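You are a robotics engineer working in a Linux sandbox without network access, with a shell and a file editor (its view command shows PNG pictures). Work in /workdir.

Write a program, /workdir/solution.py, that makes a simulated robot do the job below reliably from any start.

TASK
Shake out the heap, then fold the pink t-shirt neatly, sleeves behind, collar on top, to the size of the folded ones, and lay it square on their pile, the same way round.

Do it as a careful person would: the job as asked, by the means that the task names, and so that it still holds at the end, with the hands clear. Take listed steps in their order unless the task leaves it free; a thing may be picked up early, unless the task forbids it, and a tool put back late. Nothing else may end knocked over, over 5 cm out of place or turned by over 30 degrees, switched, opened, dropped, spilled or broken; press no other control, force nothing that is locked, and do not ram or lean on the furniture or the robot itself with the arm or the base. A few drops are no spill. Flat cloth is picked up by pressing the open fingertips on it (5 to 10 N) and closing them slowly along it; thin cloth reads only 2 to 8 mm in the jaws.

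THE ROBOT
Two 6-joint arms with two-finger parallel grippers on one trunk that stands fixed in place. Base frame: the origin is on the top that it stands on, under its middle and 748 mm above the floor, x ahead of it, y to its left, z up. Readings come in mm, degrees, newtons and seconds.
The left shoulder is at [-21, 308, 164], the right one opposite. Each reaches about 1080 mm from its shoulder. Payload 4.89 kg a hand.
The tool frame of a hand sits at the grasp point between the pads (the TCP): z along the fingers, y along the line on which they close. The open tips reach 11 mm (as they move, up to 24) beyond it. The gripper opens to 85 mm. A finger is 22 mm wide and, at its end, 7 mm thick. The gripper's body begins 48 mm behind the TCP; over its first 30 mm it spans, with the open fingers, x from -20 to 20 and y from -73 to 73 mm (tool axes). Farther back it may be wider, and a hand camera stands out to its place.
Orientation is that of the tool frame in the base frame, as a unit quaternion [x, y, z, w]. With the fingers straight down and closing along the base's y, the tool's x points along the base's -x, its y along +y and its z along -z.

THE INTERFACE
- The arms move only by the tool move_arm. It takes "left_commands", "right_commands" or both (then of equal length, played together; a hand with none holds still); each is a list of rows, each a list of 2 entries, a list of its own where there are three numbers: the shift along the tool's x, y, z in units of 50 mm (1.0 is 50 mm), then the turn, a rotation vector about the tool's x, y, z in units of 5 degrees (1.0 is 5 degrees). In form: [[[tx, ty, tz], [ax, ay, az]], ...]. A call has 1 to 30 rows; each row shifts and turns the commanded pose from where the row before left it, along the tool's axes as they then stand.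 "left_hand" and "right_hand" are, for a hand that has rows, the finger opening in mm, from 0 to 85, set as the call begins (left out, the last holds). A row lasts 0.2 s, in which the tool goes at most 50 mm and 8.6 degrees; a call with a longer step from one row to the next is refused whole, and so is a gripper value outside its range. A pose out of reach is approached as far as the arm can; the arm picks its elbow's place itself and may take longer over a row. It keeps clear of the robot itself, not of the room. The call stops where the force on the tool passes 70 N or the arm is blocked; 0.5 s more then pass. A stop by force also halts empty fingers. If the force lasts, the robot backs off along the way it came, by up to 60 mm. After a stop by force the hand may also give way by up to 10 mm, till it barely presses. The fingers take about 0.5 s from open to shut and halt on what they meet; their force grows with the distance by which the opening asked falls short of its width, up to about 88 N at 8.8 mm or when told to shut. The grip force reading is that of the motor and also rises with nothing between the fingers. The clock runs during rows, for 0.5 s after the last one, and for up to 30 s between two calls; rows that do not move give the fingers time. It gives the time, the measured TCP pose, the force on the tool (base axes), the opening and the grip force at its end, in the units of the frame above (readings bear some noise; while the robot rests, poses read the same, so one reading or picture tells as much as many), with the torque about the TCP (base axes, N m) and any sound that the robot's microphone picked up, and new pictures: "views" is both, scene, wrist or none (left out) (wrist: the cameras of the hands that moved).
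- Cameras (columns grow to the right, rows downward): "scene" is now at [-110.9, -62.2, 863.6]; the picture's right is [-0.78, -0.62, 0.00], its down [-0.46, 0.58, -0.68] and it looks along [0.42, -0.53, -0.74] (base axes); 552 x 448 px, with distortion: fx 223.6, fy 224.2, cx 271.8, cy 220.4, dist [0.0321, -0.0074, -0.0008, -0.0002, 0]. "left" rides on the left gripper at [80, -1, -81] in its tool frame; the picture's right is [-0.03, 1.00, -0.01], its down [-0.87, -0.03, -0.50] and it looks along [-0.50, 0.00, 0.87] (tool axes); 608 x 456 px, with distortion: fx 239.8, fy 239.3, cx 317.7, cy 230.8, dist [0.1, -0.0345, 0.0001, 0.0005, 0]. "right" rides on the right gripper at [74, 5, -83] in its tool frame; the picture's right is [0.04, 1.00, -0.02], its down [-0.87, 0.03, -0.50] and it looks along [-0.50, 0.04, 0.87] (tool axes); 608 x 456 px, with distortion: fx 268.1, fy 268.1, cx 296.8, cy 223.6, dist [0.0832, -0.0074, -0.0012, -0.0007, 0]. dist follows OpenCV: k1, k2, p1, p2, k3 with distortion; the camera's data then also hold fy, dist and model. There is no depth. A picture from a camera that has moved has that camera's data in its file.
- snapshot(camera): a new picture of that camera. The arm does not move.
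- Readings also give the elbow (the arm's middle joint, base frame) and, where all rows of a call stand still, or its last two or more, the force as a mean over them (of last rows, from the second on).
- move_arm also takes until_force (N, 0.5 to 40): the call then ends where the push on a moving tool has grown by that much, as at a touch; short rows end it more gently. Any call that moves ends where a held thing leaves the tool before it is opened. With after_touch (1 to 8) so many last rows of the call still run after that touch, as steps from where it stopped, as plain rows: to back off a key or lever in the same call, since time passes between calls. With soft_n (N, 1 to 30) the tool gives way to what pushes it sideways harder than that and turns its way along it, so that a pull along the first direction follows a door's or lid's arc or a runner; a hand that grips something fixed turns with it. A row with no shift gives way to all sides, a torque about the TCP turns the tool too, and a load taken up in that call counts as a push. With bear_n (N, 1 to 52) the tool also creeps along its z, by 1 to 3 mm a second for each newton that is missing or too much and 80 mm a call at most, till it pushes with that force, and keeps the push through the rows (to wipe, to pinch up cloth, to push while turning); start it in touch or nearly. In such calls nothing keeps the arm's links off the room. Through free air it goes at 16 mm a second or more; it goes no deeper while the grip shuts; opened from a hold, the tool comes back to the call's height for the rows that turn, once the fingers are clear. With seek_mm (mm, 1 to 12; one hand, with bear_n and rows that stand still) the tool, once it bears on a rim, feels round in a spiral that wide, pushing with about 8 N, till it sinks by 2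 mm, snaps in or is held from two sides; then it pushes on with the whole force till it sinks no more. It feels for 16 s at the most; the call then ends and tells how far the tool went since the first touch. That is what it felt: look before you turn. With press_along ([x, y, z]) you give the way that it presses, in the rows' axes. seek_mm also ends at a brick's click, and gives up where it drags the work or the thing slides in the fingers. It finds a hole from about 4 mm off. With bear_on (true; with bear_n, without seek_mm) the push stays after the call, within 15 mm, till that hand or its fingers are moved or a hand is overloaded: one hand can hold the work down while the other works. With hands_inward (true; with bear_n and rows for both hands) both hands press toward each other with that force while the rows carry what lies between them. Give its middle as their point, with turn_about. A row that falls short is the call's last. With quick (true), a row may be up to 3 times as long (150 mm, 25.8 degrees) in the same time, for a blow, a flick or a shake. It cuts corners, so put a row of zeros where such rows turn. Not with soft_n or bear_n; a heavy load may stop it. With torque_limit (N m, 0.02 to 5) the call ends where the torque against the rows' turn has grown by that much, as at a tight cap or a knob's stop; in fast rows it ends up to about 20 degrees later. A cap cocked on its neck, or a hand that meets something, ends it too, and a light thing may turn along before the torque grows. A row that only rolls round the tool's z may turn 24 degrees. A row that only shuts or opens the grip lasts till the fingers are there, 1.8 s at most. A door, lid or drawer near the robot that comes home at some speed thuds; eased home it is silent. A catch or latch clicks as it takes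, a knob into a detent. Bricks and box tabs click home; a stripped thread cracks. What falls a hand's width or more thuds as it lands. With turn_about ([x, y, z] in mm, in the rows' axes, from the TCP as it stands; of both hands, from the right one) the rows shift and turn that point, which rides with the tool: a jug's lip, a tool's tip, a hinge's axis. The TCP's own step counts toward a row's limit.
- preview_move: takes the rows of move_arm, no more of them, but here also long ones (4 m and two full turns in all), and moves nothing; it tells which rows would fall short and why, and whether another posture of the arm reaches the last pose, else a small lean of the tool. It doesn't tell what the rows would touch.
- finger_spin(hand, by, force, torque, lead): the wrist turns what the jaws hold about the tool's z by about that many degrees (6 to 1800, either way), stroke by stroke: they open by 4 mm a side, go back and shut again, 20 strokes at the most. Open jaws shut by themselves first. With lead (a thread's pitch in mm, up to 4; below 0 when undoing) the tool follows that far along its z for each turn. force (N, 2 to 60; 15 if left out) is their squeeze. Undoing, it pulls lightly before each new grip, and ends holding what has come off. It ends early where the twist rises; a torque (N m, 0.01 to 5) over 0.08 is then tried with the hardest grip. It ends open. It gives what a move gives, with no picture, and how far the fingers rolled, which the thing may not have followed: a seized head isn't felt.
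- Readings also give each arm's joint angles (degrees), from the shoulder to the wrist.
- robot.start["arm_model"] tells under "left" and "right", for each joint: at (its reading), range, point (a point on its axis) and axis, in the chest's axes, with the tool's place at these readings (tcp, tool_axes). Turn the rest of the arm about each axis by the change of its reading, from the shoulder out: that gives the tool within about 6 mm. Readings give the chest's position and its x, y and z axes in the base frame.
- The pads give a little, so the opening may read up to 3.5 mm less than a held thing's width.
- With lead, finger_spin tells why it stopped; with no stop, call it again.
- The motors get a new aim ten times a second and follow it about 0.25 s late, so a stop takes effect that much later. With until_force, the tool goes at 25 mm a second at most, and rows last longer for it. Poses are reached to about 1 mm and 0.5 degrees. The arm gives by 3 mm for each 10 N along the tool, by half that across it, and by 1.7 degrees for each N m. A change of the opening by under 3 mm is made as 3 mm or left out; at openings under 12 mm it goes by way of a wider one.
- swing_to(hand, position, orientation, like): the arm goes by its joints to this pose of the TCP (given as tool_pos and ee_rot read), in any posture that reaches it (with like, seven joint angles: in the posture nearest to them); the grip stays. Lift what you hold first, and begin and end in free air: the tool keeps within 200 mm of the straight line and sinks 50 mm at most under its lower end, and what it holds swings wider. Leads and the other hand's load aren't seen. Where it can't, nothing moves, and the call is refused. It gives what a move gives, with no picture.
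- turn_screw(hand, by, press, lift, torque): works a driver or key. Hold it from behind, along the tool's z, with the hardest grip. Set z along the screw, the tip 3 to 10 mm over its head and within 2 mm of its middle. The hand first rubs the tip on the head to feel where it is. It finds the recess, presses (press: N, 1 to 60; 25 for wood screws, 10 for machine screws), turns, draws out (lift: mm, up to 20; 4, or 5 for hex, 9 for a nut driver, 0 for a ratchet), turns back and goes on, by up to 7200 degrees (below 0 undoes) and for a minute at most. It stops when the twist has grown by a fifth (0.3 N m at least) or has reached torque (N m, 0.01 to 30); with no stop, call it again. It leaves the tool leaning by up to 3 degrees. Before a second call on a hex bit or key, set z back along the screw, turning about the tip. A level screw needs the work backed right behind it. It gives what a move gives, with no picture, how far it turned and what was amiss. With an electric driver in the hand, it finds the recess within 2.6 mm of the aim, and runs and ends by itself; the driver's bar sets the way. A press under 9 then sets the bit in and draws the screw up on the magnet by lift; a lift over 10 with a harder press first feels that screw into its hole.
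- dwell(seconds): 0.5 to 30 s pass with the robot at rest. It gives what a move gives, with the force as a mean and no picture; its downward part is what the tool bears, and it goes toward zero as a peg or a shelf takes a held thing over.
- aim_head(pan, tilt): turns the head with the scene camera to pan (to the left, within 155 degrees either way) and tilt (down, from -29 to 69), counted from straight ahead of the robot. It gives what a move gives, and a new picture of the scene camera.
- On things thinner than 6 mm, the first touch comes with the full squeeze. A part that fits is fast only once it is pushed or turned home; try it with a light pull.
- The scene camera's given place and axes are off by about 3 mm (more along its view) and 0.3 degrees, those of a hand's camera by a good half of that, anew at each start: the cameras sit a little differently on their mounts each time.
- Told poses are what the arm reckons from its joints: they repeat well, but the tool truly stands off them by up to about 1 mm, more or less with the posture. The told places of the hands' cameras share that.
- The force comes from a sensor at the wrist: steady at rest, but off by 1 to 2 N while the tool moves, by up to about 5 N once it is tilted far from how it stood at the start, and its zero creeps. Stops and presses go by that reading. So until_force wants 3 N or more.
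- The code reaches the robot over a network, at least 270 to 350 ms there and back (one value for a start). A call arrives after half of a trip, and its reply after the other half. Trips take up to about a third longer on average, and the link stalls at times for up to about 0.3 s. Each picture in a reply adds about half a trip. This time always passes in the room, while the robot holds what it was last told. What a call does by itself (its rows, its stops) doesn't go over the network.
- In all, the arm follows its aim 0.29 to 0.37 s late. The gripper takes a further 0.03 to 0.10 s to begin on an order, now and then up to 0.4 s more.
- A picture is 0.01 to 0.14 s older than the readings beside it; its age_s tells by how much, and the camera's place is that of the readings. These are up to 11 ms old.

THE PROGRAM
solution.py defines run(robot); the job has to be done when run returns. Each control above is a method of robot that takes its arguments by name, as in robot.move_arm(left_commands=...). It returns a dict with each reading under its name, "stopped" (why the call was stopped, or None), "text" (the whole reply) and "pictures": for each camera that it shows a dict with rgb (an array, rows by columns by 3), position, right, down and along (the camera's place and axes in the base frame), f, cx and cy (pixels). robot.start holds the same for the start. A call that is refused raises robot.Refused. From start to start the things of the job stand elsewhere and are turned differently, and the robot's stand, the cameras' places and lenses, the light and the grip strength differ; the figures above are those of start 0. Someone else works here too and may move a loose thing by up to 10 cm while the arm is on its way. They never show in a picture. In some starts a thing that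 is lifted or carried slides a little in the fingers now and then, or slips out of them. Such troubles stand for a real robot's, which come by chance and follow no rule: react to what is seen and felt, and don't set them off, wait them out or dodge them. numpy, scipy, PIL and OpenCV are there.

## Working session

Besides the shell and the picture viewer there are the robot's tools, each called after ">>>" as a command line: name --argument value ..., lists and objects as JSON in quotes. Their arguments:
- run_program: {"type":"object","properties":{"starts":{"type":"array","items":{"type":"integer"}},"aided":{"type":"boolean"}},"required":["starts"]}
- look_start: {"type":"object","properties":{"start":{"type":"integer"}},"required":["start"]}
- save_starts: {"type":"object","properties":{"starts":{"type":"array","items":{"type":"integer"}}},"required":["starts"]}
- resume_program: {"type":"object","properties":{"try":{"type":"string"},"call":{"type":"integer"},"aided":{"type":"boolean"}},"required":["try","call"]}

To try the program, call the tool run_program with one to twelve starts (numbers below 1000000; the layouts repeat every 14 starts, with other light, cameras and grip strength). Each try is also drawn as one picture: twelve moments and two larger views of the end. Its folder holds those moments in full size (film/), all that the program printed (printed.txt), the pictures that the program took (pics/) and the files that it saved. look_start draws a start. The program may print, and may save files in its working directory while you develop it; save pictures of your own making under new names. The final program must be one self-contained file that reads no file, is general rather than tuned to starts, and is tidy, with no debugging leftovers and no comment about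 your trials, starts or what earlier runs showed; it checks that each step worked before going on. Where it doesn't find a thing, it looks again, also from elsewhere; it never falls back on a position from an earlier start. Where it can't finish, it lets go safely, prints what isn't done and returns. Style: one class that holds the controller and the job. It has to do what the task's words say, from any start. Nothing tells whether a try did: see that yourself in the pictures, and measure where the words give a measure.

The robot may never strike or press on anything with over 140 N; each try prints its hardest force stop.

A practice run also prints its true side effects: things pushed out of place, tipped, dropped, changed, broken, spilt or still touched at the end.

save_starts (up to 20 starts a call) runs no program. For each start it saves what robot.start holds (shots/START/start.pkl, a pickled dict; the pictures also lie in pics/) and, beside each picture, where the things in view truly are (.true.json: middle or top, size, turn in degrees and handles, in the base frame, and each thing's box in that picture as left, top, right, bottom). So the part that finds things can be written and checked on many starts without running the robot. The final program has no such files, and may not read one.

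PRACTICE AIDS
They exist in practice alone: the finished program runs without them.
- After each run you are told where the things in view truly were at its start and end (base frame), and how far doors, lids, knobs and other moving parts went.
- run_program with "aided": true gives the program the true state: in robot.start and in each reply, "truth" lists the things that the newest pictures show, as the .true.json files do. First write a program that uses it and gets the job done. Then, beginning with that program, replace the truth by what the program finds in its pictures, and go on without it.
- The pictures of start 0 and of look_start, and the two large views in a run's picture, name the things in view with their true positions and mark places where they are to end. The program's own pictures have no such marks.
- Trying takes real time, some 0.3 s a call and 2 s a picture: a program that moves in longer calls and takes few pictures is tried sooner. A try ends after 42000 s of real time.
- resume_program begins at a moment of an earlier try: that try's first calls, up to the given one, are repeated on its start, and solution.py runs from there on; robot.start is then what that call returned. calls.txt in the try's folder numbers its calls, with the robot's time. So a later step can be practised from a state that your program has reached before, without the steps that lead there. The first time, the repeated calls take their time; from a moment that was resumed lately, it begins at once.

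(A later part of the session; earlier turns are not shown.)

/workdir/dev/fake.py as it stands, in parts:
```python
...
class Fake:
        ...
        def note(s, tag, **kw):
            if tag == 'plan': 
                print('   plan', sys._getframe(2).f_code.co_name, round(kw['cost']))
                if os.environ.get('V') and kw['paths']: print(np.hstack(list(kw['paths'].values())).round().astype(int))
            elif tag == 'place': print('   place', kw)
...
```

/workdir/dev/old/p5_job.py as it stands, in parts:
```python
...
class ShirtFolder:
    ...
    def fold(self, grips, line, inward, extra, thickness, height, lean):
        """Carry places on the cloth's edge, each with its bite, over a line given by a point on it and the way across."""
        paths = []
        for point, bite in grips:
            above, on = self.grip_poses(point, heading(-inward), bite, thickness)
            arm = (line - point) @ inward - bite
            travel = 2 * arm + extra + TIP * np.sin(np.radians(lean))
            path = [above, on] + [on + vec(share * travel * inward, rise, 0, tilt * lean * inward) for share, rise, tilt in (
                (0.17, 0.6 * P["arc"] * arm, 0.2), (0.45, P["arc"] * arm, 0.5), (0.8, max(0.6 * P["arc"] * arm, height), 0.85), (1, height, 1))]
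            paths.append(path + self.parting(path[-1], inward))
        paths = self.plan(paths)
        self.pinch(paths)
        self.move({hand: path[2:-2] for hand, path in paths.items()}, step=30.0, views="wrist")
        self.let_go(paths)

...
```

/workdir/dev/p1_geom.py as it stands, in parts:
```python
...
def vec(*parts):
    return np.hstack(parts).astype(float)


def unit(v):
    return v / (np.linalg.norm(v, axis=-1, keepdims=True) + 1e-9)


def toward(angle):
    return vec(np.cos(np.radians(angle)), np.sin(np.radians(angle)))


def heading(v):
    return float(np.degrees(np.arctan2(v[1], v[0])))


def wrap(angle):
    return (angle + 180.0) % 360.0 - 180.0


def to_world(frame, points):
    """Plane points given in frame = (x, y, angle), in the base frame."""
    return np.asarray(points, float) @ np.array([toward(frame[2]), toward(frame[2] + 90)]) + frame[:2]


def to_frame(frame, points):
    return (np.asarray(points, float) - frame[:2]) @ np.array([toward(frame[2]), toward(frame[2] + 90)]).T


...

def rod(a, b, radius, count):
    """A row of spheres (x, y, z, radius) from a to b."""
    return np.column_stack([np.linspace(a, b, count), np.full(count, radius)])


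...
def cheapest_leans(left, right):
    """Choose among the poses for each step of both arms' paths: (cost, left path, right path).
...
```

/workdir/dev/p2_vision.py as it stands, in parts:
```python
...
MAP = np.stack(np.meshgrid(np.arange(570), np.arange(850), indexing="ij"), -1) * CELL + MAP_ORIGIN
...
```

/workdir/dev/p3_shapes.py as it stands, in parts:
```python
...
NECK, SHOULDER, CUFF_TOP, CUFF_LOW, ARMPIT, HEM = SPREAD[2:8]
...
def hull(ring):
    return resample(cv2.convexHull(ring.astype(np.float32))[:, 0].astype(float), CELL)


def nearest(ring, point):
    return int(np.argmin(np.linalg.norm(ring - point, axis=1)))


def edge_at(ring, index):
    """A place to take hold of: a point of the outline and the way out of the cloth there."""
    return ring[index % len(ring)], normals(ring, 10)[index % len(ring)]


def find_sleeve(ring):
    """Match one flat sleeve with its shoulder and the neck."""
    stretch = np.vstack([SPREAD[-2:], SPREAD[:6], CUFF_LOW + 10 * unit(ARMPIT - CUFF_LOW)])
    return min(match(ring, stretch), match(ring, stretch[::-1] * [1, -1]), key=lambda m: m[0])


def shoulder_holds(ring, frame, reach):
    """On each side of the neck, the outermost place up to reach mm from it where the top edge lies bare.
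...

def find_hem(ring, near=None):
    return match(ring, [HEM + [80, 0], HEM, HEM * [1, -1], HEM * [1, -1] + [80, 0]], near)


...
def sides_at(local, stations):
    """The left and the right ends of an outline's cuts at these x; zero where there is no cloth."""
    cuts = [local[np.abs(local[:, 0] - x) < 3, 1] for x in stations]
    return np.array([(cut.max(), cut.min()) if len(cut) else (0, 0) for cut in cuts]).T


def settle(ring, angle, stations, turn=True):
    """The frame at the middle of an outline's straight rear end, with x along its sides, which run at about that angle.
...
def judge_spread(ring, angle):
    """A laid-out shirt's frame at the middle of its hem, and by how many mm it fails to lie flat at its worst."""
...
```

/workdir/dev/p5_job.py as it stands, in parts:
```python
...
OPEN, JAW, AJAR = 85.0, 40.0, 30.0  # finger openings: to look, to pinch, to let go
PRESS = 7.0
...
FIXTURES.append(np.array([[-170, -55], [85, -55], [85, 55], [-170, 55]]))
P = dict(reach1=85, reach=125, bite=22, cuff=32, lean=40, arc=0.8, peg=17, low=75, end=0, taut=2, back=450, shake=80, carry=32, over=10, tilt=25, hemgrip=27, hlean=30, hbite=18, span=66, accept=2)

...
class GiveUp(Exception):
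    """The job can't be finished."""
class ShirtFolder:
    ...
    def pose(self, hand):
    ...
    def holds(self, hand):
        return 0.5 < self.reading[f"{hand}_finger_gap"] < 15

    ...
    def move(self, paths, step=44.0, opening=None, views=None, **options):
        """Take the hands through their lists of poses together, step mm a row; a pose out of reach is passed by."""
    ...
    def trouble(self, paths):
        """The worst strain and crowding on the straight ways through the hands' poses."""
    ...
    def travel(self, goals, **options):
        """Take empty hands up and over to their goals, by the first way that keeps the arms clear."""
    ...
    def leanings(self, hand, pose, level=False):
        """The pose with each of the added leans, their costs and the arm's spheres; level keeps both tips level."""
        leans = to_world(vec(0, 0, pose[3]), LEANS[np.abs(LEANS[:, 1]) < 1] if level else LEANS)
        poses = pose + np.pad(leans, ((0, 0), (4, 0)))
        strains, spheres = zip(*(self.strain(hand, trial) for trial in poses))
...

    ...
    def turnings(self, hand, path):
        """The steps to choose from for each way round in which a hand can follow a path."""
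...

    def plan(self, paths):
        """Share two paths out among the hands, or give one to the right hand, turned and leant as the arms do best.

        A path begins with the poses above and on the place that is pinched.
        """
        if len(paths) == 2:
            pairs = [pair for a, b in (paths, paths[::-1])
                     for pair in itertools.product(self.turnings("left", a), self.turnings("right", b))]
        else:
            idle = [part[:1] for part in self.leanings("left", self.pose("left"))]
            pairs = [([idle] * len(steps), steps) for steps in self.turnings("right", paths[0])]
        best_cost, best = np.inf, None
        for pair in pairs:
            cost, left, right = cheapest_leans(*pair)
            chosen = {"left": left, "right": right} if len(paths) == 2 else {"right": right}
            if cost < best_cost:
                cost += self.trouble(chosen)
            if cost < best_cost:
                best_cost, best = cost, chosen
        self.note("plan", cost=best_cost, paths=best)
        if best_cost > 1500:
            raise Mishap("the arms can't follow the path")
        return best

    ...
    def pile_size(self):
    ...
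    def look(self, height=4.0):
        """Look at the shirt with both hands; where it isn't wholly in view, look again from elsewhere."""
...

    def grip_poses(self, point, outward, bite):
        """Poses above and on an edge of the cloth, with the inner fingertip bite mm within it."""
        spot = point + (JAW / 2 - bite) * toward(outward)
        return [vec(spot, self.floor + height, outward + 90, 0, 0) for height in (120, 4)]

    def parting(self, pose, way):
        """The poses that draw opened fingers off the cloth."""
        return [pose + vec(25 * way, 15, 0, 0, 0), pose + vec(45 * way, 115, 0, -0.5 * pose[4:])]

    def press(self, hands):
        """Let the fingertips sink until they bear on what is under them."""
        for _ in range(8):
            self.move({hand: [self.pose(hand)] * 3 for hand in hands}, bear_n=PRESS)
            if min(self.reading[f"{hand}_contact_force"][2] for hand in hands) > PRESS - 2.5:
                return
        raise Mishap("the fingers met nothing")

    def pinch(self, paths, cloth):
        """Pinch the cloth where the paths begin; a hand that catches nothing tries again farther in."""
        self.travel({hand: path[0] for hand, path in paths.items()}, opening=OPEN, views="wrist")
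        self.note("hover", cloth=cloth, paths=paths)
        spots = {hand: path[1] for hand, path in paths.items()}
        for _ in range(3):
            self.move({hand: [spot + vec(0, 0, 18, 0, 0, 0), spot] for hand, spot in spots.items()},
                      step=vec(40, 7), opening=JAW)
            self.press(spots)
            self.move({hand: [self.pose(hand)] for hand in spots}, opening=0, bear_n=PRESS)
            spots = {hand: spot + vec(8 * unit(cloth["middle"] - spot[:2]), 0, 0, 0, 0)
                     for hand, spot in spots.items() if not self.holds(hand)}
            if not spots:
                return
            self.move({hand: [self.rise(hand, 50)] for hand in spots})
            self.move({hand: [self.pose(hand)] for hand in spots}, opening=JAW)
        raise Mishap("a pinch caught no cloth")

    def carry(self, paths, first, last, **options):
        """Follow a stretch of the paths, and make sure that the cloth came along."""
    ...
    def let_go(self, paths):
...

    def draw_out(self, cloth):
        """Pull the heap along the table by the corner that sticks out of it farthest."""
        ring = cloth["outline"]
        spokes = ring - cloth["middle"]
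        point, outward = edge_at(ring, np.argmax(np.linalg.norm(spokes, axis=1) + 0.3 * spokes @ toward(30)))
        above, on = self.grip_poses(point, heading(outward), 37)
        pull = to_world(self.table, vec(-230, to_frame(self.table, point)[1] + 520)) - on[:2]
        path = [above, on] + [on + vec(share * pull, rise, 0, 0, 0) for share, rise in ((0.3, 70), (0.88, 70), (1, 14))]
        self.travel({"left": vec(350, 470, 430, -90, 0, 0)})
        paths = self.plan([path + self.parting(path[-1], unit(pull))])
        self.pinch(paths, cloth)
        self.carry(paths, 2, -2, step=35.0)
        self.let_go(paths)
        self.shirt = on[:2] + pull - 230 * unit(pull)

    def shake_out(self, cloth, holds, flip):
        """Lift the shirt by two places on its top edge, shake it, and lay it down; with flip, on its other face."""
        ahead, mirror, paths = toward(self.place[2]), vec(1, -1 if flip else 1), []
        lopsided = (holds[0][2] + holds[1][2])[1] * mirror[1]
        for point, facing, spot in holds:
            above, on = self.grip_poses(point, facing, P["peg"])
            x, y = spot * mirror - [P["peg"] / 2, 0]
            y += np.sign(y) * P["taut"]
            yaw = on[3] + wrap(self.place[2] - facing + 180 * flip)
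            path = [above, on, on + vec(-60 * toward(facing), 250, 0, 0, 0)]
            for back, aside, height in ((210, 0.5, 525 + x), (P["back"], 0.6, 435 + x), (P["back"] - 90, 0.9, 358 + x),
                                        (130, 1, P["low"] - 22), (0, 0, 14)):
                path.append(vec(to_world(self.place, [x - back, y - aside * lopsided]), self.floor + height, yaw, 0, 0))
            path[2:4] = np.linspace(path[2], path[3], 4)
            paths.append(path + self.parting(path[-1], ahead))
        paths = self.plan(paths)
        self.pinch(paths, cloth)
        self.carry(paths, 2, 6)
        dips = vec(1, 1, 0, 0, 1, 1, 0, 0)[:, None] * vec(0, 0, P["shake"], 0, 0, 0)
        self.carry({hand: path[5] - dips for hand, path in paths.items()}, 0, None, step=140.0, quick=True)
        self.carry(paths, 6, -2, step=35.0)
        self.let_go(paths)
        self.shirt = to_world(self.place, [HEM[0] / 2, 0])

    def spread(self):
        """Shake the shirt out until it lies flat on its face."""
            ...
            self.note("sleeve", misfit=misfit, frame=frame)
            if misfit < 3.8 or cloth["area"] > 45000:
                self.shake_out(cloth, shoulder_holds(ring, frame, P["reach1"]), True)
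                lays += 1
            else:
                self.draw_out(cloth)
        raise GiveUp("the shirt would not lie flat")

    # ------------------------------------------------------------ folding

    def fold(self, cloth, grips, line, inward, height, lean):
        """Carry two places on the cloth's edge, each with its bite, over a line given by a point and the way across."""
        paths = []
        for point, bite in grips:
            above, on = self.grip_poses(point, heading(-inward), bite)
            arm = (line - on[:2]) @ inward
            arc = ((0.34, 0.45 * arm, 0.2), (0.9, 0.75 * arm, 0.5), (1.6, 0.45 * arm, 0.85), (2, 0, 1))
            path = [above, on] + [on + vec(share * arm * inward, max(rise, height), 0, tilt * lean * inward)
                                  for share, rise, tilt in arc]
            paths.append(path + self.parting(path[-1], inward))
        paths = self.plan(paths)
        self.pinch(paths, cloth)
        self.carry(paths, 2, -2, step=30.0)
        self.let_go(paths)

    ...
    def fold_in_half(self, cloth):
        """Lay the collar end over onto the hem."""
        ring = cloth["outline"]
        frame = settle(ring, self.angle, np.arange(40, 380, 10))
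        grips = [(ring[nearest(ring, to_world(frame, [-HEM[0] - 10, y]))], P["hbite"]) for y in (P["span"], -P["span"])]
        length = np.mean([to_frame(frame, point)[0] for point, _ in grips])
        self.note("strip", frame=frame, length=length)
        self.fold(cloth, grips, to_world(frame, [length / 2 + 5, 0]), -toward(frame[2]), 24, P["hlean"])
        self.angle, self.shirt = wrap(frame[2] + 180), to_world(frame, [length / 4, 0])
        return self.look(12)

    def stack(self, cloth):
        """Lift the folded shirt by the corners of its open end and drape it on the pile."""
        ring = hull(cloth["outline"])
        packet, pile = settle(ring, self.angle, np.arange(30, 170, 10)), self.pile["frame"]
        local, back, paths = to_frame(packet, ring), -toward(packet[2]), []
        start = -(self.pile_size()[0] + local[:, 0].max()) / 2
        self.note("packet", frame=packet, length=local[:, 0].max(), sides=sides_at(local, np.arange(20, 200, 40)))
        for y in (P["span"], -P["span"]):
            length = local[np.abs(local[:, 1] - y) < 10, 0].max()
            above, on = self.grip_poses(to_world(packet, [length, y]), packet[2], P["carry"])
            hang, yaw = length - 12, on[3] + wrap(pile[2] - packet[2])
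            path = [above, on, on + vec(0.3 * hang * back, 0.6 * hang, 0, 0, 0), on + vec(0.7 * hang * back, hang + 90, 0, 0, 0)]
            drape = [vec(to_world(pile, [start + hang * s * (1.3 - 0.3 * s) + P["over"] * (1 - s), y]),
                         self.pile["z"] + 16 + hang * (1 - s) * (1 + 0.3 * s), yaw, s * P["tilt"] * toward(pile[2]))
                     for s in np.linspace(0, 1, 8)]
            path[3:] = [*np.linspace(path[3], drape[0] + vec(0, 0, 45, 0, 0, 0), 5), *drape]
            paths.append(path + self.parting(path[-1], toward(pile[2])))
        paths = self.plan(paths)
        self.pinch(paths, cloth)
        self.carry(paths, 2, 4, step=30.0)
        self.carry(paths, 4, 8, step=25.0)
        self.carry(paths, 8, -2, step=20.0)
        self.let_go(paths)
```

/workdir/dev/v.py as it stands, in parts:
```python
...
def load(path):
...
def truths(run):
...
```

View /workdir/tmp/a.png

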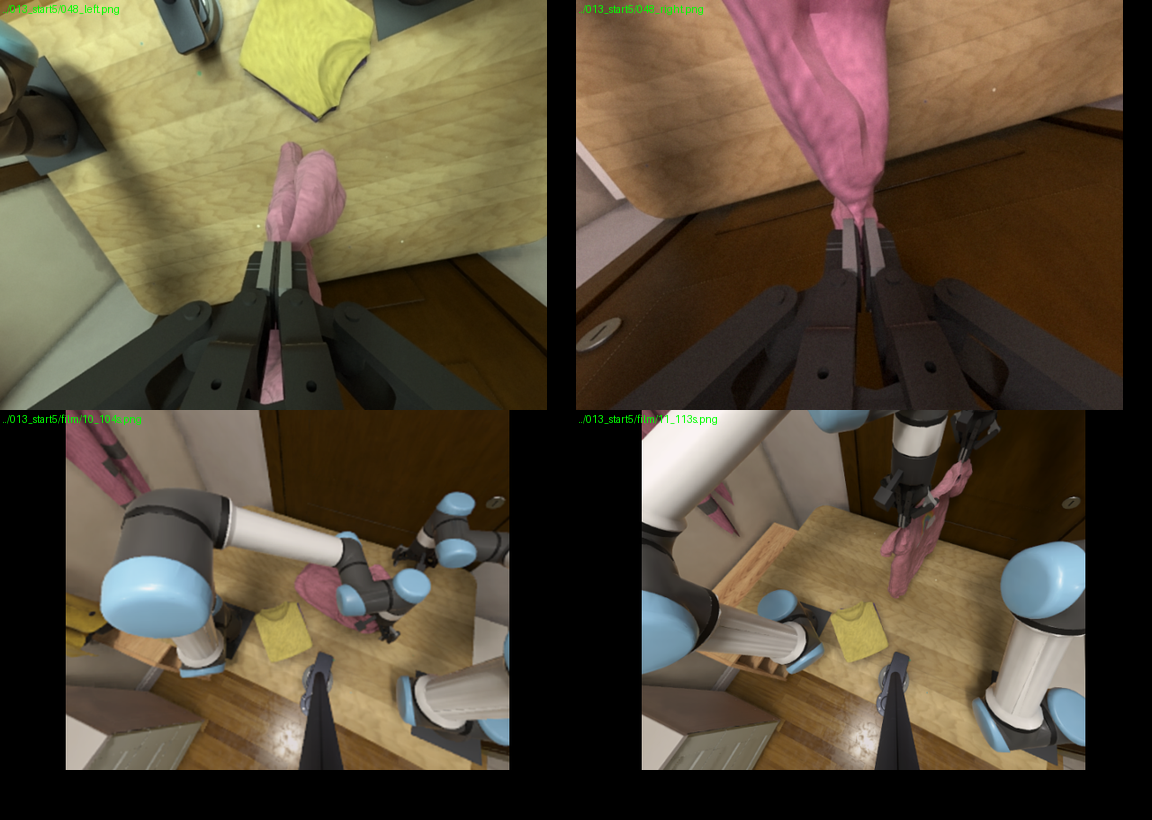

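```bash
cd /workdir/dev; cat > hf.py <<'E'
"""hf.py glob: hem and neck in the strip's frame through the half fold"""
from v import *
import re
for r in sorted(glob.glob(f'/workdir/runs/{sys.argv[1]}')):
    L=open(r+'/log.txt').read(); name=r.split('/')[-1]
    m=re.search(r"NOTE (\d+) strip (.*)",L); p=re.search(r"NOTE (\d+) packet (.*)",L)
    if not m or not p: continue
    a,b=int(m.group(1)),int(p.group(1)); s=eval(m.group(2)); q=eval(p.group(2)); f=np.array(s['frame'],float); T=truths(name)
    print(name,'len',s['length'],'packet',q['length'],'fold at',to_frame(f,q['frame'][:2]).round(0))
    for n in range(a,b+1):
        l=re.search(rf"\[{n} t=.*\n(.*)\n(.*)",L)
        if n in (a,b) or "_hand': 0" in l.group(0).split('\n')[0] or n==b-2:
            hs=[to_frame(f,eval(h)[:2]).round(0).tolist() for h in re.findall(r"(?:left|right) (\[.*?\]) F",l.group(0))]
            print('   ',n,'hem',to_frame(f,T[n][1][:2,:2]).round(0).tolist(),'neck',to_frame(f,T[n][2][:2]).round(0),'hands',hs if n not in (a,b) else '')
E
python3 hf.py '013*'
```

```text
013_start0 len 418.78 packet 221.23 fold at [194.   6.]
    71 hem [[-5.0, -20.0], [28.0, 29.0]] neck [408. -12.] hands 
    75 hem [[11.0, -19.0], [43.0, 31.0]] neck [427.  -9.] hands [[425.0, -62.0], [414.0, 67.0]]
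    80 hem [[28.0, -22.0], [58.0, 28.0]] neck [431. -13.] hands [[418.0, -59.0], [408.0, 65.0]]
    81 hem [[9.0, -22.0], [32.0, 26.0]] neck [ 16. -18.] hands [[3.0, -65.0], [11.0, 64.0]]
    83 hem [[10.0, -22.0], [32.0, 26.0]] neck [-18. -18.] hands 
013_start1 len 420.62 packet 213.22 fold at [207.  -8.]
    53 hem [[4.0, -34.0], [16.0, 26.0]] neck [414.   1.] hands 
    57 hem [[23.0, -39.0], [35.0, 22.0]] neck [427.   2.] hands [[419.0, -65.0], [424.0, 65.0]]
    58 hem [[2.0, -38.0], [12.0, 27.0]] neck [3. 1.] hands [[10.0, -65.0], [6.0, 66.0]]
    60 hem [[2.0, -39.0], [14.0, 28.0]] neck [7. 4.] hands 
013_start10 len 410.63 packet 218.6 fold at [199. -18.]
    43 hem [[3.0, -22.0], [15.0, 32.0]] neck [406. -16.] hands 
    48 hem [[15.0, -25.0], [26.0, 31.0]] neck [420. -11.] hands [[417.0, -63.0], [409.0, 60.0]]
    53 hem [[27.0, -35.0], [37.0, 23.0]] neck [424.  -8.] hands [[408.0, -62.0]]
    54 hem [[7.0, -28.0], [24.0, 26.0]] neck [ 11. -16.] hands [[6.0, -65.0], [12.0, 57.0]]
    56 hem [[7.0, -27.0], [24.0, 27.0]] neck [-3. -6.] hands 
013_start11 len 422.01 packet 223.2 fold at [193. -24.]
    70 hem [[4.0, -25.0], [13.0, 20.0]] neck [418. -19.] hands 
    75 hem [[19.0, -18.0], [30.0, 27.0]] neck [436. -17.] hands [[428.0, -63.0], [421.0, 64.0]]
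    80 hem [[29.0, -23.0], [39.0, 23.0]] neck [435. -18.] hands [[419.0, -63.0]]
    81 hem [[5.0, -19.0], [16.0, 23.0]] neck [ 18. -20.] hands [[6.0, -65.0], [12.0, 65.0]]
    83 hem [[4.0, -18.0], [16.0, 22.0]] neck [-20. -12.] hands 
013_start3 len 415.54 packet 215.08 fold at [215.  -1.]
    51 hem [[0.0, -35.0], [9.0, 20.0]] neck [412.  -2.] hands 
    55 hem [[11.0, -31.0], [22.0, 25.0]] neck [421.  -3.] hands [[415.0, -62.0], [420.0, 65.0]]
    56 hem [[10.0, -31.0], [20.0, 25.0]] neck [ 7. -2.] hands [[10.0, -62.0], [6.0, 63.0]]
    58 hem [[10.0, -31.0], [20.0, 24.0]] neck [12. -3.] hands 
013_start4 len 414.12 packet 213.06 fold at [189.  11.]
    55 hem [[-2.0, -33.0], [21.0, 16.0]] neck [399. -15.] hands 
    60 hem [[16.0, -23.0], [38.0, 25.0]] neck [417. -10.] hands [[416.0, -63.0], [415.0, 67.0]]
    65 hem [[31.0, -21.0], [52.0, 27.0]] neck [425. -16.] hands [[409.0, -61.0], [408.0, 66.0]]
    66 hem [[3.0, -22.0], [31.0, 20.0]] neck [ 12. -25.] hands [[9.0, -69.0], [7.0, 63.0]]
    68 hem [[3.0, -22.0], [31.0, 20.0]] neck [  1. -30.] hands 
013_start6 len 421.88 packet 232.98 fold at [195.  15.]
    59 hem [[6.0, -31.0], [7.0, 30.0]] neck [421.   9.] hands 
    63 hem [[24.0, -26.0], [26.0, 35.0]] neck [440.  11.] hands [[419.0, -63.0], [427.0, 71.0]]
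    68 hem [[40.0, -27.0], [41.0, 34.0]] neck [445.  19.] hands [[413.0, -60.0], [420.0, 69.0]]
    69 hem [[22.0, -34.0], [17.0, 38.0]] neck [21. 17.] hands [[12.0, -64.0], [5.0, 67.0]]
    71 hem [[23.0, -36.0], [17.0, 37.0]] neck [-32.   2.] hands 
013_start8 len 422.74 packet 232.13 fold at [198.   7.]
    56 hem [[2.0, -31.0], [10.0, 21.0]] neck [420.  -1.] hands 
    60 hem [[19.0, -27.0], [27.0, 27.0]] neck [439.   1.] hands [[422.0, -66.0], [426.0, 67.0]]
    65 hem [[35.0, -24.0], [43.0, 30.0]] neck [441.   3.] hands [[415.0, -65.0], [420.0, 64.0]]
    66 hem [[23.0, -27.0], [29.0, 24.0]] neck [23.  5.] hands [[11.0, -64.0], [7.0, 69.0]]
    68 hem [[24.0, -28.0], [30.0, 24.0]] neck [-25.  -1.] hands 
013_start9 len 417.52 packet 216.16 fold at [203.   5.]
    61 hem [[11.0, -20.0], [12.0, 41.0]] neck [413.  -4.] hands 
    65 hem [[25.0, -11.0], [31.0, 49.0]] neck [424.  -4.] hands [[415.0, -57.0], [424.0, 68.0]]
    66 hem [[6.0, -20.0], [11.0, 48.0]] neck [-2. -7.] hands [[13.0, -61.0], [3.0, 67.0]]
    68 hem [[6.0, -20.0], [13.0, 48.0]] neck [-4. -9.] hands 
```

```bash
cd /workdir/dev; cat > dr.py <<'E'
from v import *
import re
for r in sorted(sum([glob.glob(f'/workdir/runs/{a}') for a in sys.argv[1:]],[])):
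    fs=sorted(glob.glob(r+'/n*look*.pkl'))
    if len(fs)<2: continue
    d,e=[pickle.load(open(f,'rb')) for f in fs[:2]]
    L=open(r+'/log.txt').read()
    m=re.search(r"'right_hand': 0.*\n +right (\[.*?\]) .*gap ([\d.]+) ([\d.]+).*\n(?:.*\n){1,2} +right (\[.*?\])",L)
    a,b=np.array(eval(m.group(1)),float),np.array(eval(m.group(4)),float)
    c=d['kw']['cloth']; sp=heading(a[:2]-c['middle']); pull=heading(b[:2]-a[:2])
    pts=MAP[c['mask']]-c['middle']; w,V=np.linalg.eigh(pts.T@pts); ax=heading(V[:,1]*np.sign(V[:,1]@(a[:2]-c['middle'])))
    print(r.split('/')[-1],f"spoke {sp:.0f} axis {ax:.0f} pull {pull:.0f} rel {pull-sp:.0f} len {np.linalg.norm(b[:2]-a[:2]):.0f} r {np.linalg.norm(a[:2]-c['middle']):.0f} yaw-sp {wrap(2*(a[3]-sp))/2:.0f} gap {m.group(2)}/{m.group(3)} misfit {find_sleeve(e['kw']['cloth']['outline'])[0]:.1f} A {e['kw']['cloth']['area']/1000:.0f}")
E
python3 dr.py '008*' '009*' '013*'; NOLINE=1 MM=1.3 COLS=4 python3 pz.py 013_start7:16 013_start1:17 013_start0:24 013_start1:24 013_start3:23 013_start4:25 013_start5:23 013_start6:24 013_start8:26 013_start9:23 013_start10:22 013_start11:22
```

```text
008_start0 spoke 28 axis 39 pull 81 rel 53 len 527 r 105 yaw-sp 70 gap 2.4/87.1 misfit 3.1 A 61
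008_start1 spoke 23 axis 36 pull 90 rel 67 len 520 r 105 yaw-sp 70 gap 4.9/6.3 misfit 2.7 A 61
008_start12 spoke 21 axis 34 pull 83 rel 63 len 524 r 105 yaw-sp 72 gap 1.9/32.9 misfit 2.5 A 59
008_start13 spoke 46 axis 60 pull 73 rel 27 len 541 r 106 yaw-sp 70 gap 2.0/95.1 misfit 2.9 A 63
008_start15 spoke 23 axis 37 pull 91 rel 68 len 524 r 104 yaw-sp 78 gap 2.7/56.9 misfit 3.2 A 63
008_start2 spoke 42 axis 56 pull 96 rel 54 len 526 r 105 yaw-sp 68 gap 2.1/57.9 misfit 2.6 A 60
008_start3 spoke 23 axis 37 pull 84 rel 61 len 526 r 104 yaw-sp 74 gap 2.0/56.8 misfit 3.2 A 62
008_start4 spoke 37 axis 48 pull 84 rel 47 len 527 r 105 yaw-sp 69 gap 2.4/61.1 misfit 3.2 A 63
008_start5 spoke 27 axis 41 pull 89 rel 62 len 524 r 105 yaw-sp 72 gap 4.3/11.1 misfit 2.6 A 61
008_start7 spoke 24 axis 36 pull 97 rel 73 len 523 r 106 yaw-sp 72 gap 2.4/41.2 misfit 2.5 A 61
008_start8 spoke 35 axis 48 pull 76 rel 41 len 535 r 105 yaw-sp 69 gap 2.4/36.5 misfit 3.3 A 62
008_start9 spoke 47 axis 62 pull 83 rel 35 len 531 r 105 yaw-sp 72 gap 2.1/71.1 misfit 2.6 A 59
009_start0 spoke 28 axis 39 pull 81 rel 53 len 525 r 105 yaw-sp 71 gap 2.7/84.1 misfit 3.3 A 61
009_start1 spoke 24 axis 36 pull 91 rel 67 len 523 r 104 yaw-sp 72 gap 3.0/49.5 misfit 3.0 A 65
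009_start12 spoke 21 axis 33 pull 83 rel 62 len 524 r 105 yaw-sp 71 gap 2.9/29.4 misfit 2.4 A 61
009_start13 spoke 45 axis 59 pull 73 rel 28 len 541 r 105 yaw-sp 71 gap 2.4/95.0 misfit 2.5 A 62
009_start15 spoke 22 axis 36 pull 91 rel 69 len 523 r 103 yaw-sp 75 gap 2.7/56.2 misfit 3.2 A 61
009_start2 spoke 41 axis 55 pull 96 rel 55 len 525 r 106 yaw-sp 69 gap 2.3/57.5 misfit 2.5 A 63
009_start3 spoke 24 axis 37 pull 85 rel 61 len 527 r 103 yaw-sp 74 gap 3.6/5.8 misfit 2.9 A 59
009_start4 spoke 37 axis 48 pull 84 rel 47 len 528 r 105 yaw-sp 67 gap 2.9/60.7 misfit 2.8 A 62
009_start5 spoke 27 axis 41 pull 89 rel 62 len 522 r 104 yaw-sp 68 gap 2.0/78.5 misfit 2.6 A 60
009_start7 spoke 25 axis 36 pull 97 rel 72 len 523 r 105 yaw-sp 71 gap 3.2/12.4 misfit 6.4 A 54
009_start8 spoke 36 axis 48 pull 76 rel 40 len 536 r 104 yaw-sp 73 gap 2.4/32.7 misfit 2.8 A 61
009_start9 spoke 48 axis 62 pull 83 rel 35 len 529 r 105 yaw-sp 66 gap 2.5/69.1 misfit 2.6 A 59
013_start0 spoke 29 axis 39 pull 81 rel 53 len 526 r 105 yaw-sp 69 gap 3.6/16.8 misfit 3.1 A 61
013_start1 spoke 23 axis 36 pull 91 rel 67 len 521 r 105 yaw-sp 70 gap 4.2/11.1 misfit 2.4 A 63
013_start10 spoke 23 axis 37 pull 86 rel 63 len 524 r 103 yaw-sp 73 gap 3.6/24.4 misfit 3.0 A 62
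013_start11 spoke 42 axis 54 pull 96 rel 54 len 524 r 107 yaw-sp 67 gap 2.0/70.0 misfit 2.8 A 60
013_start2 spoke 42 axis 56 pull 96 rel 54 len 522 r 106 yaw-sp 65 gap 2.3/58.0 misfit 2.6 A 62
013_start3 spoke 23 axis 37 pull 85 rel 62 len 524 r 106 yaw-sp 72 gap 3.6/9.7 misfit 2.8 A 59
013_start4 spoke 37 axis 48 pull 83 rel 46 len 528 r 105 yaw-sp 68 gap 1.9/60.9 misfit 3.2 A 62
013_start5 spoke 27 axis 40 pull 88 rel 61 len 524 r 105 yaw-sp 72 gap 2.8/20.1 misfit 2.8 A 60
013_start6 spoke 37 axis 49 pull 80 rel 43 len 528 r 106 yaw-sp 70 gap 3.1/14.4 misfit 2.9 A 64
013_start7 spoke 25 axis 36 pull 97 rel 72 len 524 r 105 yaw-sp 71 gap 3.2/42.0 misfit 6.4 A 55
013_start8 spoke 36 axis 47 pull 76 rel 40 len 535 r 106 yaw-sp 69 gap 3.5/6.9 misfit 3.5 A 62
013_start9 spoke 47 axis 61 pull 82 rel 35 len 531 r 105 yaw-sp 71 gap 3.2/23.0 misfit 2.6 A 60
```

View /workdir/tmp/a.png

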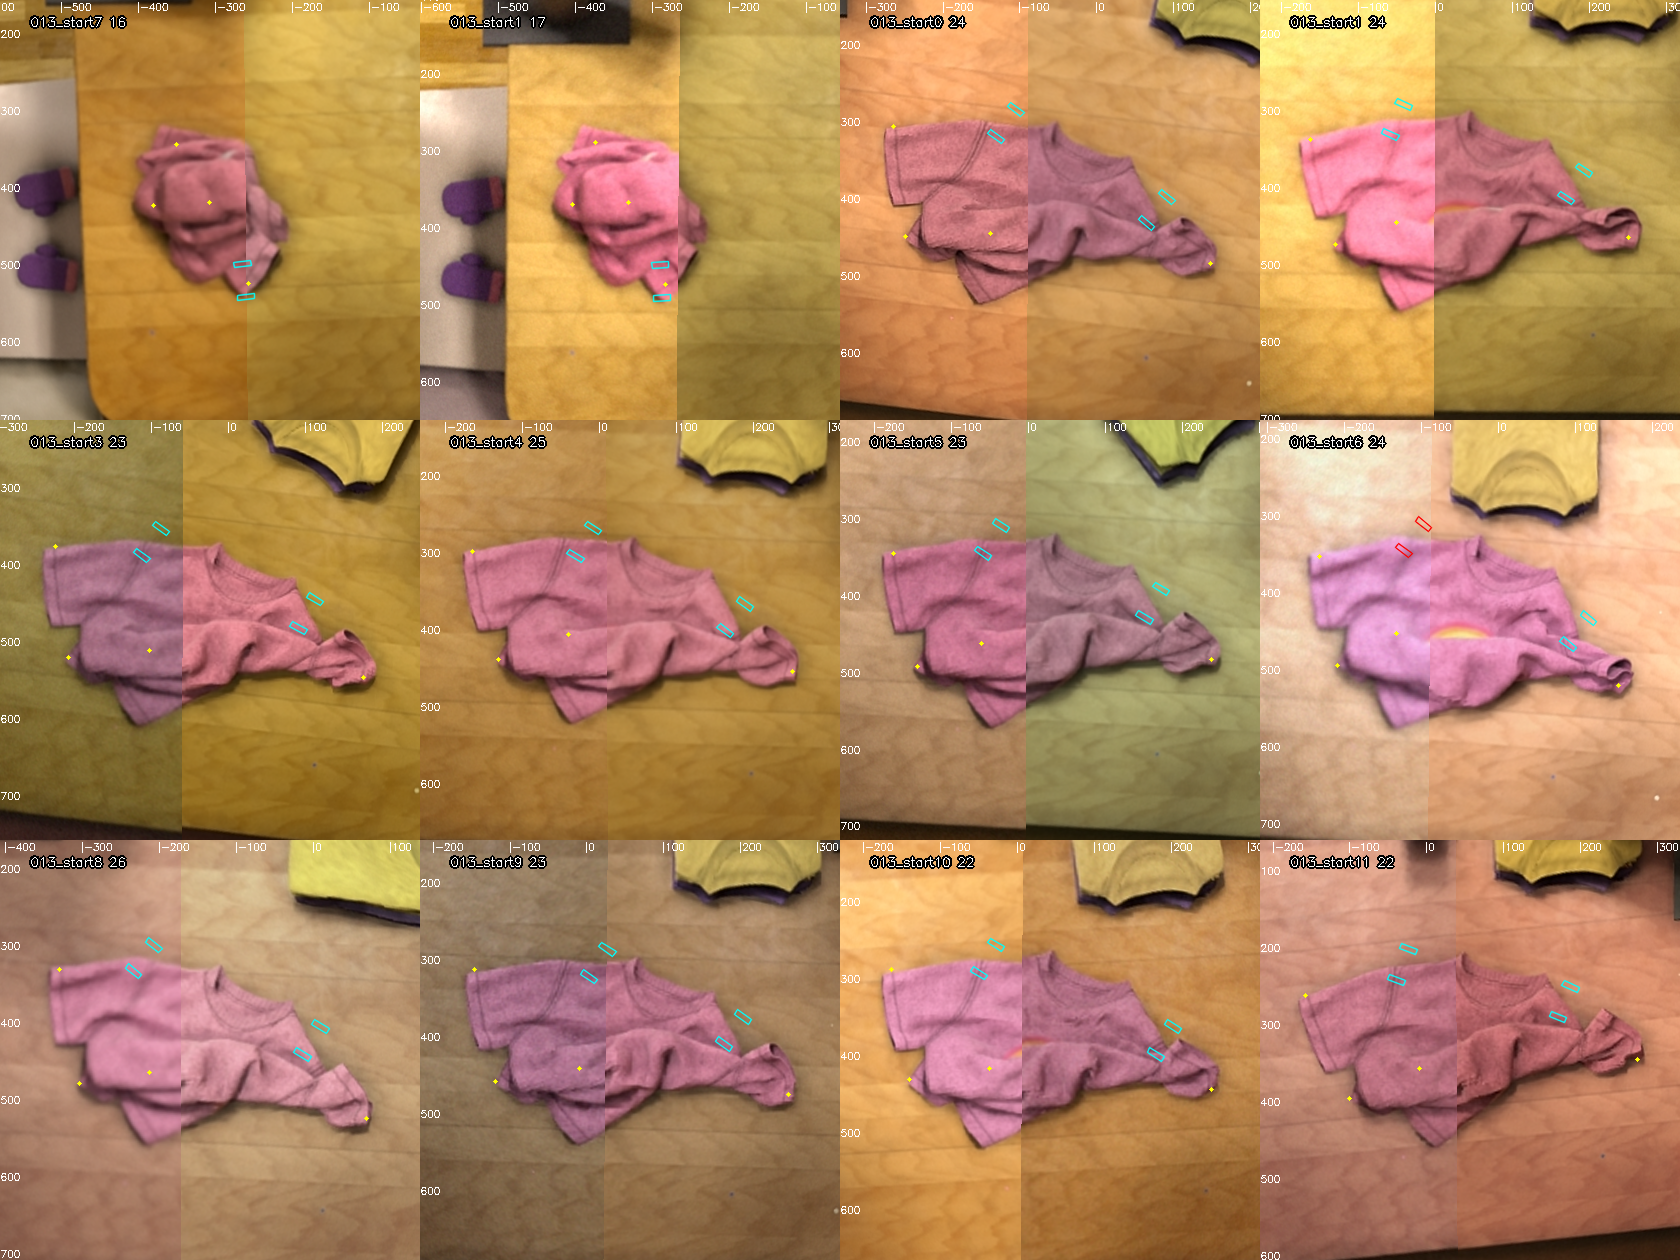

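```bash
cd /workdir/dev; mkdir -p old/r013; cp p*_*.py old/r013/; python3 - <<'E'
import re
s=open('p5_job.py').read()
def rep(a,b,n=1):
    global s
    assert s.count(a)>=1,a
    s=s.replace(a,b) if n==0 else s.replace(a,b,n)
rep('return 0.5 < self.reading','return 0.2 < self.reading')
rep('P = dict(reach1=85,','P = dict(way=0, cjaw=46, clayers=8, hlayers=4.5, follow=0, press=7, hemin=36, hempeg=22, hemround=1, reach1=95,')
rep('carry=32','carry=40')
rep('hbite=18','hbite=24')
a=s.index('    def plan(self, paths):'); b=s.index('        self.note("plan"')
s=s[:a]+'''    def plan(self, *options):
        """Choose among pairs of paths and share them out among the hands, turned and leant as the arms do best.

        A path begins with the poses above and on the place that is pinched. A single one goes to the right hand.
        """
        pairs = []
        for paths in options:
            if len(paths) == 2:
                for a, b in (paths, paths[::-1]):
                    pairs += itertools.product(self.turnings("left", a), self.turnings("right", b))
            else:
                idle = [part[:1] for part in self.leanings("left", self.pose("left"))]
                pairs += [([idle] * len(steps), steps) for steps in self.turnings("right", paths[0])]
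        best_cost, best = np.inf, None
        for pair in pairs:
            cost, left, right = cheapest_leans(*pair)
            chosen = {"left": left, "right": right} if len(options[0]) == 2 else {"right": right}
            if cost < best_cost:
                cost += self.trouble(chosen)
            if cost < best_cost:
                best_cost, best = cost, chosen
'''+s[b:]
a=s.index('    def grip_poses'); b=s.index('    def parting')
s=s[:a]+'''    def grip_poses(self, point, outward, bite, thickness=2.0, jaw=JAW):
        """Poses above and on an edge of the cloth: one fingertip on it, bite mm in, and the other on the table."""
        spot = point + (jaw / 2 - bite) * toward(outward)
        cant = np.degrees(thickness / (jaw + 7)) * toward(outward)
        return [vec(spot, self.floor + 120, outward + 90, 0, 0), vec(spot, self.floor + 3 + thickness / 2, outward + 90, cant)]

'''+s[b:]
rep('def pinch(self, paths, cloth):','def pinch(self, paths, cloth, jaw=JAW, follow=0, force=PRESS):')
rep('step=vec(40, 7), opening=JAW)','step=vec(40, 7), opening=jaw)')
rep('''            self.press(spots)
            self.move({hand: [self.pose(hand)] for hand in spots}, opening=0, bear_n=PRESS)
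            spots = {hand: spot + vec(8 * unit(cloth["middle"] - spot[:2]), 0, 0, 0, 0)
                     for hand, spot in spots.items() if not self.holds(hand)}
''','''            self.press(spots, force)
            inward = {hand: toward(spot[3] + 90) * np.sign(toward(spot[3] + 90) @ (cloth["middle"] - spot[:2])) for hand, spot in spots.items()}
            self.move({hand: [self.pose(hand) + vec(follow * inward[hand], 0, 0, 0, 0)] for hand in spots}, opening=0, bear_n=force)
            spots = {hand: spot for hand, spot in spots.items() if not self.holds(hand)}
''')
rep('self.move({hand: [self.pose(hand)] for hand in spots}, opening=JAW)','self.move({hand: [self.pose(hand)] for hand in spots}, opening=jaw)')
rep('def press(self, hands):','def press(self, hands, force=PRESS):')
rep('for hand in hands}, bear_n=PRESS)','for hand in hands}, bear_n=force)')
rep('> PRESS - 2.5','> force - 2.5')
a=s.index('    def draw_out'); b=s.index('    # ------------------------------------------------------------ folding')
s=s[:a]+'''    def draw_out(self, cloth):
        """Pull the heap along the table by the corner that sticks out of it farthest."""
        ring = cloth["outline"]
        spokes = ring - cloth["middle"]
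        point, outward = edge_at(ring, np.argmax(np.linalg.norm(spokes, axis=1) + 0.3 * spokes @ toward(30)))
        above, on = self.grip_poses(point, heading(outward), 37)
        pull = to_world(self.table, vec(-230, to_frame(self.table, point)[1] + 520)) - on[:2]
        outset = 156 * toward(heading(pull) - np.clip(wrap(heading(pull) - heading(point - cloth["middle"])) - 55, 0, 20))
        path = [above, on] + [on + vec(shift, rise, 0, 0, 0) for shift, rise in ((outset, 70), (0.88 * pull, 70), (pull, 14))]
        self.travel({"left": vec(350, 470, 430, -90, 0, 0)})
        paths = self.plan([path + self.parting(path[-1], unit(pull))])
        self.pinch(paths, cloth)
        self.carry(paths, 2, -2, step=35.0)
        self.let_go(paths)
        self.shirt = on[:2] + pull - 230 * unit(pull)

    def shake_out(self, cloth, holds, place, flip, peg):
        """Lift the shirt by two places on one end, shake it, and lay it down with that end at a place."""
        mirror, liftings, layings = vec(1, -1 if flip else 1), [], []
        lopsided = (holds[0][2] + holds[1][2])[1] * mirror[1]
        for point, facing, spot in holds:
            above, on = self.grip_poses(point, facing, peg)
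            liftings.append([above, on, above + vec(-60 * toward(facing), 134, 0, 0, 0)])
            x, y = spot * mirror - [peg / 2, 0]
            y += np.sign(y) * P["taut"]
            laying = [vec(to_world(place, [x - back, y - aside * lopsided]), self.floor + height, place[2] + 90 + 180 * flip, 0, 0)
                      for back, aside, height in ((210, 0.5, min(525 + x, 490)), (P["back"], 0.6, 435 + x),
                                                  (P["back"] - 90, 0.9, 358 + x), (130, 1, P["low"] - 22), (0, 0, 14))]
            layings.append(laying + self.parting(laying[-1], toward(place[2])))
        paths = self.plan(*joined(liftings, layings, 4))
        self.pinch(paths, cloth)
        self.carry(paths, 2, 6)
        dips = vec(1, 1, 0, 0, 1, 1, 0, 0)[:, None] * vec(0, 0, P["shake"], 0, 0, 0)
        self.carry({hand: path[5] - dips for hand, path in paths.items()}, 0, None, step=140.0, quick=True)
        self.carry(paths, 6, -2, step=35.0)
        self.let_go(paths)
        self.shirt = to_world(place, [HEM[0] / 2, 0])

    def spread(self):
        """Shake the shirt out until it lies flat on its face."""
        lays = 0
        for _ in range(6):
            cloth = self.look()
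            ring, face_up = cloth["outline"], cloth["print"] > 600
            if lays:
                frame, flaw = judge_spread(ring, self.place[2])
                self.note("flat", frame=frame, flaw=flaw)
                if flaw < P["accept"] + 3 * lays and not face_up and lays > P["hemround"]:
                    self.angle = frame[2]
                    return cloth
                if lays % 2 == P["hemround"] % 2 and not face_up:
                    self.shake_out(cloth, hem_holds(ring, self.place[2], P["hemin"]),
                                   vec(to_world(self.place, [HEM[0], 0]), self.place[2] + 180), False, P["hempeg"])
                else:
                    self.shake_out(cloth, shoulder_holds(ring, vec(to_world(frame, [-HEM[0], 0]), frame[2]), P["reach"]), self.place, face_up, P["peg"])
                lays += 1
                continue
            misfit, frame = find_sleeve(ring)
            self.note("sleeve", misfit=misfit, frame=frame)
            if misfit < 3.8 or cloth["area"] > 45000:
                self.shake_out(cloth, shoulder_holds(ring, frame, P["reach1"]), self.place, True, P["peg"])
                lays += 1
            else:
                self.draw_out(cloth)
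        raise GiveUp("the shirt would not lie flat")

'''+s[b:]
rep('def fold(self, cloth, grips, line, inward, height, lean):','def fold(self, cloth, grips, line, inward, height, lean, thickness=2.0):')
rep('self.grip_poses(point, heading(-inward), bite)','self.grip_poses(point, heading(-inward), bite, thickness)')
rep('''[on + vec(share * arm * inward, max(rise, height), 0, tilt * lean * inward)''','''[vec(on[:4] + vec(share * arm * inward, max(rise, height), 0), tilt * lean * inward)''')
rep('24, P["hlean"])','24, P["hlean"], P["hlayers"])')
a=s.index('    def stack')
s=s[:a]+'''    def stack(self, cloth):
        """Lift the folded shirt by the corners of its open end and drape it on the pile."""
        ring = hull(cloth["outline"])
        packet, pile = settle(ring, self.angle, np.arange(30, 170, 10)), self.pile["frame"]
        local, back, liftings, layings = to_frame(packet, ring), -toward(packet[2]), [], []
        start = -(self.pile_size()[0] + local[:, 0].max()) / 2
        self.note("packet", frame=packet, length=local[:, 0].max(), sides=sides_at(local, np.arange(20, 200, 40)))
        for side in (1, -1):
            y = side * P["span"]
            length = local[np.abs(local[:, 1] - y) < 10, 0].max()
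            if P["way"] == 0:
                point, hang = vec(length, y), length - P["carry"] * 0.4
            else:
                point = vec(length - 36, side * sides_at(local * [1, side], [length - 40])[0])
                hang, y = length - 36, point[1] - side * P["carry"] * 0.4
            above, on = self.grip_poses(to_world(packet, point), packet[2] + side * P["way"], P["carry"], P["clayers"], P["cjaw"])
            held = vec(to_world(packet, [hang, y]), on[2:4], 0, 0)
            liftings.append([above, on, held + vec(0.3 * hang * back, 0.6 * hang, 0, 0, 0), held + vec(0.7 * hang * back, hang + 90, 0, 0, 0)])
            drape = [vec(to_world(pile, [start + hang * s * (1.3 - 0.3 * s) + P["over"] * (1 - s), y]),
                         self.pile["z"] + 16 + hang * (1 - s) * (1 + 0.3 * s), on[3] + pile[2] - packet[2], s * P["tilt"] * toward(pile[2]))
                     for s in np.linspace(0, 1, 8)]
            layings.append([drape[0] + vec(0, 0, 45, 0, 0, 0), *drape, *self.parting(drape[-1], toward(pile[2]) * (P["way"] == 0))])
        paths = self.plan(*joined(liftings, layings, 5))
        self.pinch(paths, cloth, P["cjaw"], P["follow"], P["press"])
        self.carry(paths, 2, 3, step=30.0)
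        self.carry(paths, 3, 4, step=30.0)
        self.carry(paths, 4, 8, step=25.0)
        self.carry(paths, 8, -2, step=20.0)
        self.let_go(paths)
'''
open('p5_job.py','w').write(s)
s=open('p1_geom.py').read()
rep('def rod(','''def joined(liftings, layings, count):
    """Join two hands' paths to their next ones by a swing of count poses about their middle; far swings go both ways."""
    liftings, layings = np.array(liftings), np.array(layings)
    before, after = (liftings[0, -1] - liftings[1, -1])[:2] / 2, (layings[0, 0] - layings[1, 0])[:2] / 2
    turn, options = wrap(heading(after) - heading(before)), []
    for swing in (turn, turn - 360 * np.sign(turn))[:1 + (abs(turn) > 110)]:
        layings[..., 3] = liftings[:, -1:, 3] + swing + wrap(layings[..., 3] - liftings[:, -1:, 3] - swing)
        poses = np.linspace(liftings[:, -1], layings[:, 0], count, axis=1)
        polar = np.linspace([np.linalg.norm(before), heading(before)], [np.linalg.norm(after), heading(before) + swing], count)
        spokes = np.array([radius * toward(angle) for radius, angle in polar])
        poses[..., :2] = poses[..., :2].mean(axis=0) + [spokes, -spokes]
        options.append(np.hstack([liftings[:, :-1], poses, layings[:, 1:]]))
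    return options


def rod(''')
open('p1_geom.py','w').write(s)
s=open('p3_shapes.py').read()
rep('def find_hem(','''def hem_holds(ring, angle, inset):
    """Holds near both corners of the hem of a shirt that lies at about that angle."""
    frame = settle(ring, angle, np.arange(40, 120, 10), turn=False)
    local = to_frame(frame, ring)
    half = np.ptp(local[local[:, 0] < 60, 1]) / 2
    points = [ring[nearest(local, vec(-20, side * (half - inset)))] for side in (-1, 1)]
    facing = heading(points[0] - points[1]) - 90
    return [(point, facing, vec(0, side * (HEM[1] - inset))) for point, side in zip(points, (1, -1))]


def find_hem(''')
open('p3_shapes.py','w').write(s)
E
cat fake.py dry.py dryall.sh
```

```text
"""A kinematic stand-in for the robot, to catch crashes and bad rows offline."""
from v import *
class Fake:
    class Refused(Exception): pass
    def __init__(s, k=1):
        s.start = pickle.load(open(f'/workdir/shots/{k}/start.pkl', 'rb')); s.r = dict(s.start); s.t = 0; s.job = None
    def move_arm(s, **o):
        r = dict(s.r)
        hs = [h for h in HANDS if h + '_commands' in o]
        st = {h: [np.array(r[h + '_tool_pos'], float), Rotation.from_quat(r[h + '_ee_rot'])] for h in HANDS}
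        worst = 0; g = 1e9
        for i in range(len(o[hs[0] + '_commands'])):
            sp = []
            for h in HANDS:
                if h in hs:
                    t, a = o[h + '_commands'][i]; q = 3 if o.get('quick') else 1
                    assert np.linalg.norm(t) <= q and np.linalg.norm(a) * 5 <= 8.6 * q, (t, a)
                    st[h][0] = st[h][0] + st[h][1].apply(np.array(t) * 50); st[h][1] = st[h][1] * Rotation.from_rotvec(np.array(a) * 5, degrees=True)
                r[h + '_tool_pos'] = st[h][0].tolist(); r[h + '_ee_rot'] = st[h][1].as_quat().tolist()
                s.job.reading = r; p = s.job.pose(h); sh = arm_shape(h, p)
                if sh is not None: r[h + '_joint angles'] = np.insert(sh[0], 2, 0).tolist()
                w, b = s.job.strain(h, p); sp.append(b)
                if w > worst: worst, at = w, (h, p, sh and sh[0])
            g = min(g, gap(*sp))
        for h in hs:
            if h + '_hand' in o: r[h + '_finger_gap'] = max(o[h + '_hand'], 3)
        for h in hs: r[h + '_contact_force'] = [0, 0, o.get('bear_n', 0)]
        if worst > 1 or g < 28: print('   WARN', sys._getframe(3).f_code.co_name, sys._getframe(4).f_code.co_name, round(worst), round(g), at if worst else '')
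        s.r = r
        return r
def job(k):
    class J(ShirtFolder):
        def note(s, tag, **kw):
            if tag == 'plan': 
                print('   plan', sys._getframe(2).f_code.co_name, round(kw['cost']))
                if os.environ.get('V') and kw['paths']: print(np.hstack(list(kw['paths'].values())).round().astype(int))
            elif tag == 'place': print('   place', kw)
    f = Fake(k); j = J(f); f.job = j
    c = f'/workdir/tmp/layout{k}.pkl'
    if os.path.exists(c):
        j.table, j.pile, heap = pickle.load(open(c, 'rb')); return j, heap
    d = f'/workdir/runs/004_start{k}' if 0 < k < 13 else f'/workdir/runs/008_start{k}'
    Pp = [load(sorted(glob.glob(f'{d}/pics/00[12]_{h}.png'))[0]) for h in HANDS]
    j.table = find_table(Pp, -4); j.pile = find_pile(Pp[:1], 24, j.top(), vec(1, 1))
    heap = j.pink_in(Pp); pickle.dump((j.table, j.pile, heap), open(c, 'wb'))
    return j, heap
from fake import *
def cl(frame, poly):
    ring = resample(to_world(frame, poly), CELL); return dict(outline=ring, middle=ring.mean(0), whole=True, area=1e5, print=0, mask=fill(ring))
box = lambda a, b, c, d: np.array([[a, c], [b, c], [b, d], [a, d]], float)
for k in map(int, sys.argv[1:]):
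    t0 = time.time()
    j, heap = job(k); now = [heap]
    j.pink_in = lambda *a: now[0]
    j.pictures = lambda: []
    j.place = f = j.choose_place(); print('start', k, j.pile['frame'], f); j.shirt = heap['middle']
    try:
        if not os.environ.get('END'):
            j.travel(dict(zip(HANDS, LOOKOUTS[0])))
            j.feel_table(heap); j.floor = -4; j.view_pile()
            j.look(); j.draw_out(heap); m = j.shirt; j.look()
            fr = vec(m + [-110, 100], 150); now[0] = cl(f, SPREAD)
            j.shake_out(heap, [(to_world(fr, p), 150, vec(*p)) for p in ((-35, 130), (-18, -92))], True); j.look()
            j.shake_out(heap, [(to_world(f, p), f[2] + t, vec(*p)) for p, t in (((-56, 163), 30), ((-56, -163), -10))], False); j.look()
            j.angle = f[2]
            c = now[0]; now[0] = cl(f, np.minimum(SPREAD, [999, 88]) + [0, 13]); j.fold_side(c, 1)
            c = now[0]; now[0] = cl(f, box(-430, -7, -83, 93)); j.fold_side(c, -1)
        else:
            j.angle = f[2]; now[0] = cl(f, box(-430, -7, -83, 93)); j.shirt = now[0]['middle']; j.look()
        c = now[0]; now[0] = cl(f, box(-422, -210, -83, 93)); j.fold_in_half(c)
        j.view_pile(); j.look()
        j.stack(now[0]); j.look(); j.view_pile()
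    except Mishap as e: print('   MISHAP', e)
    print('  time', round(time.time() - t0))
#!/bin/bash
cd /workdir/dev; export OMP_NUM_THREADS=1; (python3 dry.py 0 1 2 3 4 5 6 > /workdir/tmp/o1 2>&1 &  python3 dry.py 7 8 9 10 11 12 13 > /workdir/tmp/o2 2>&1; wait); bash dsum.sh
```

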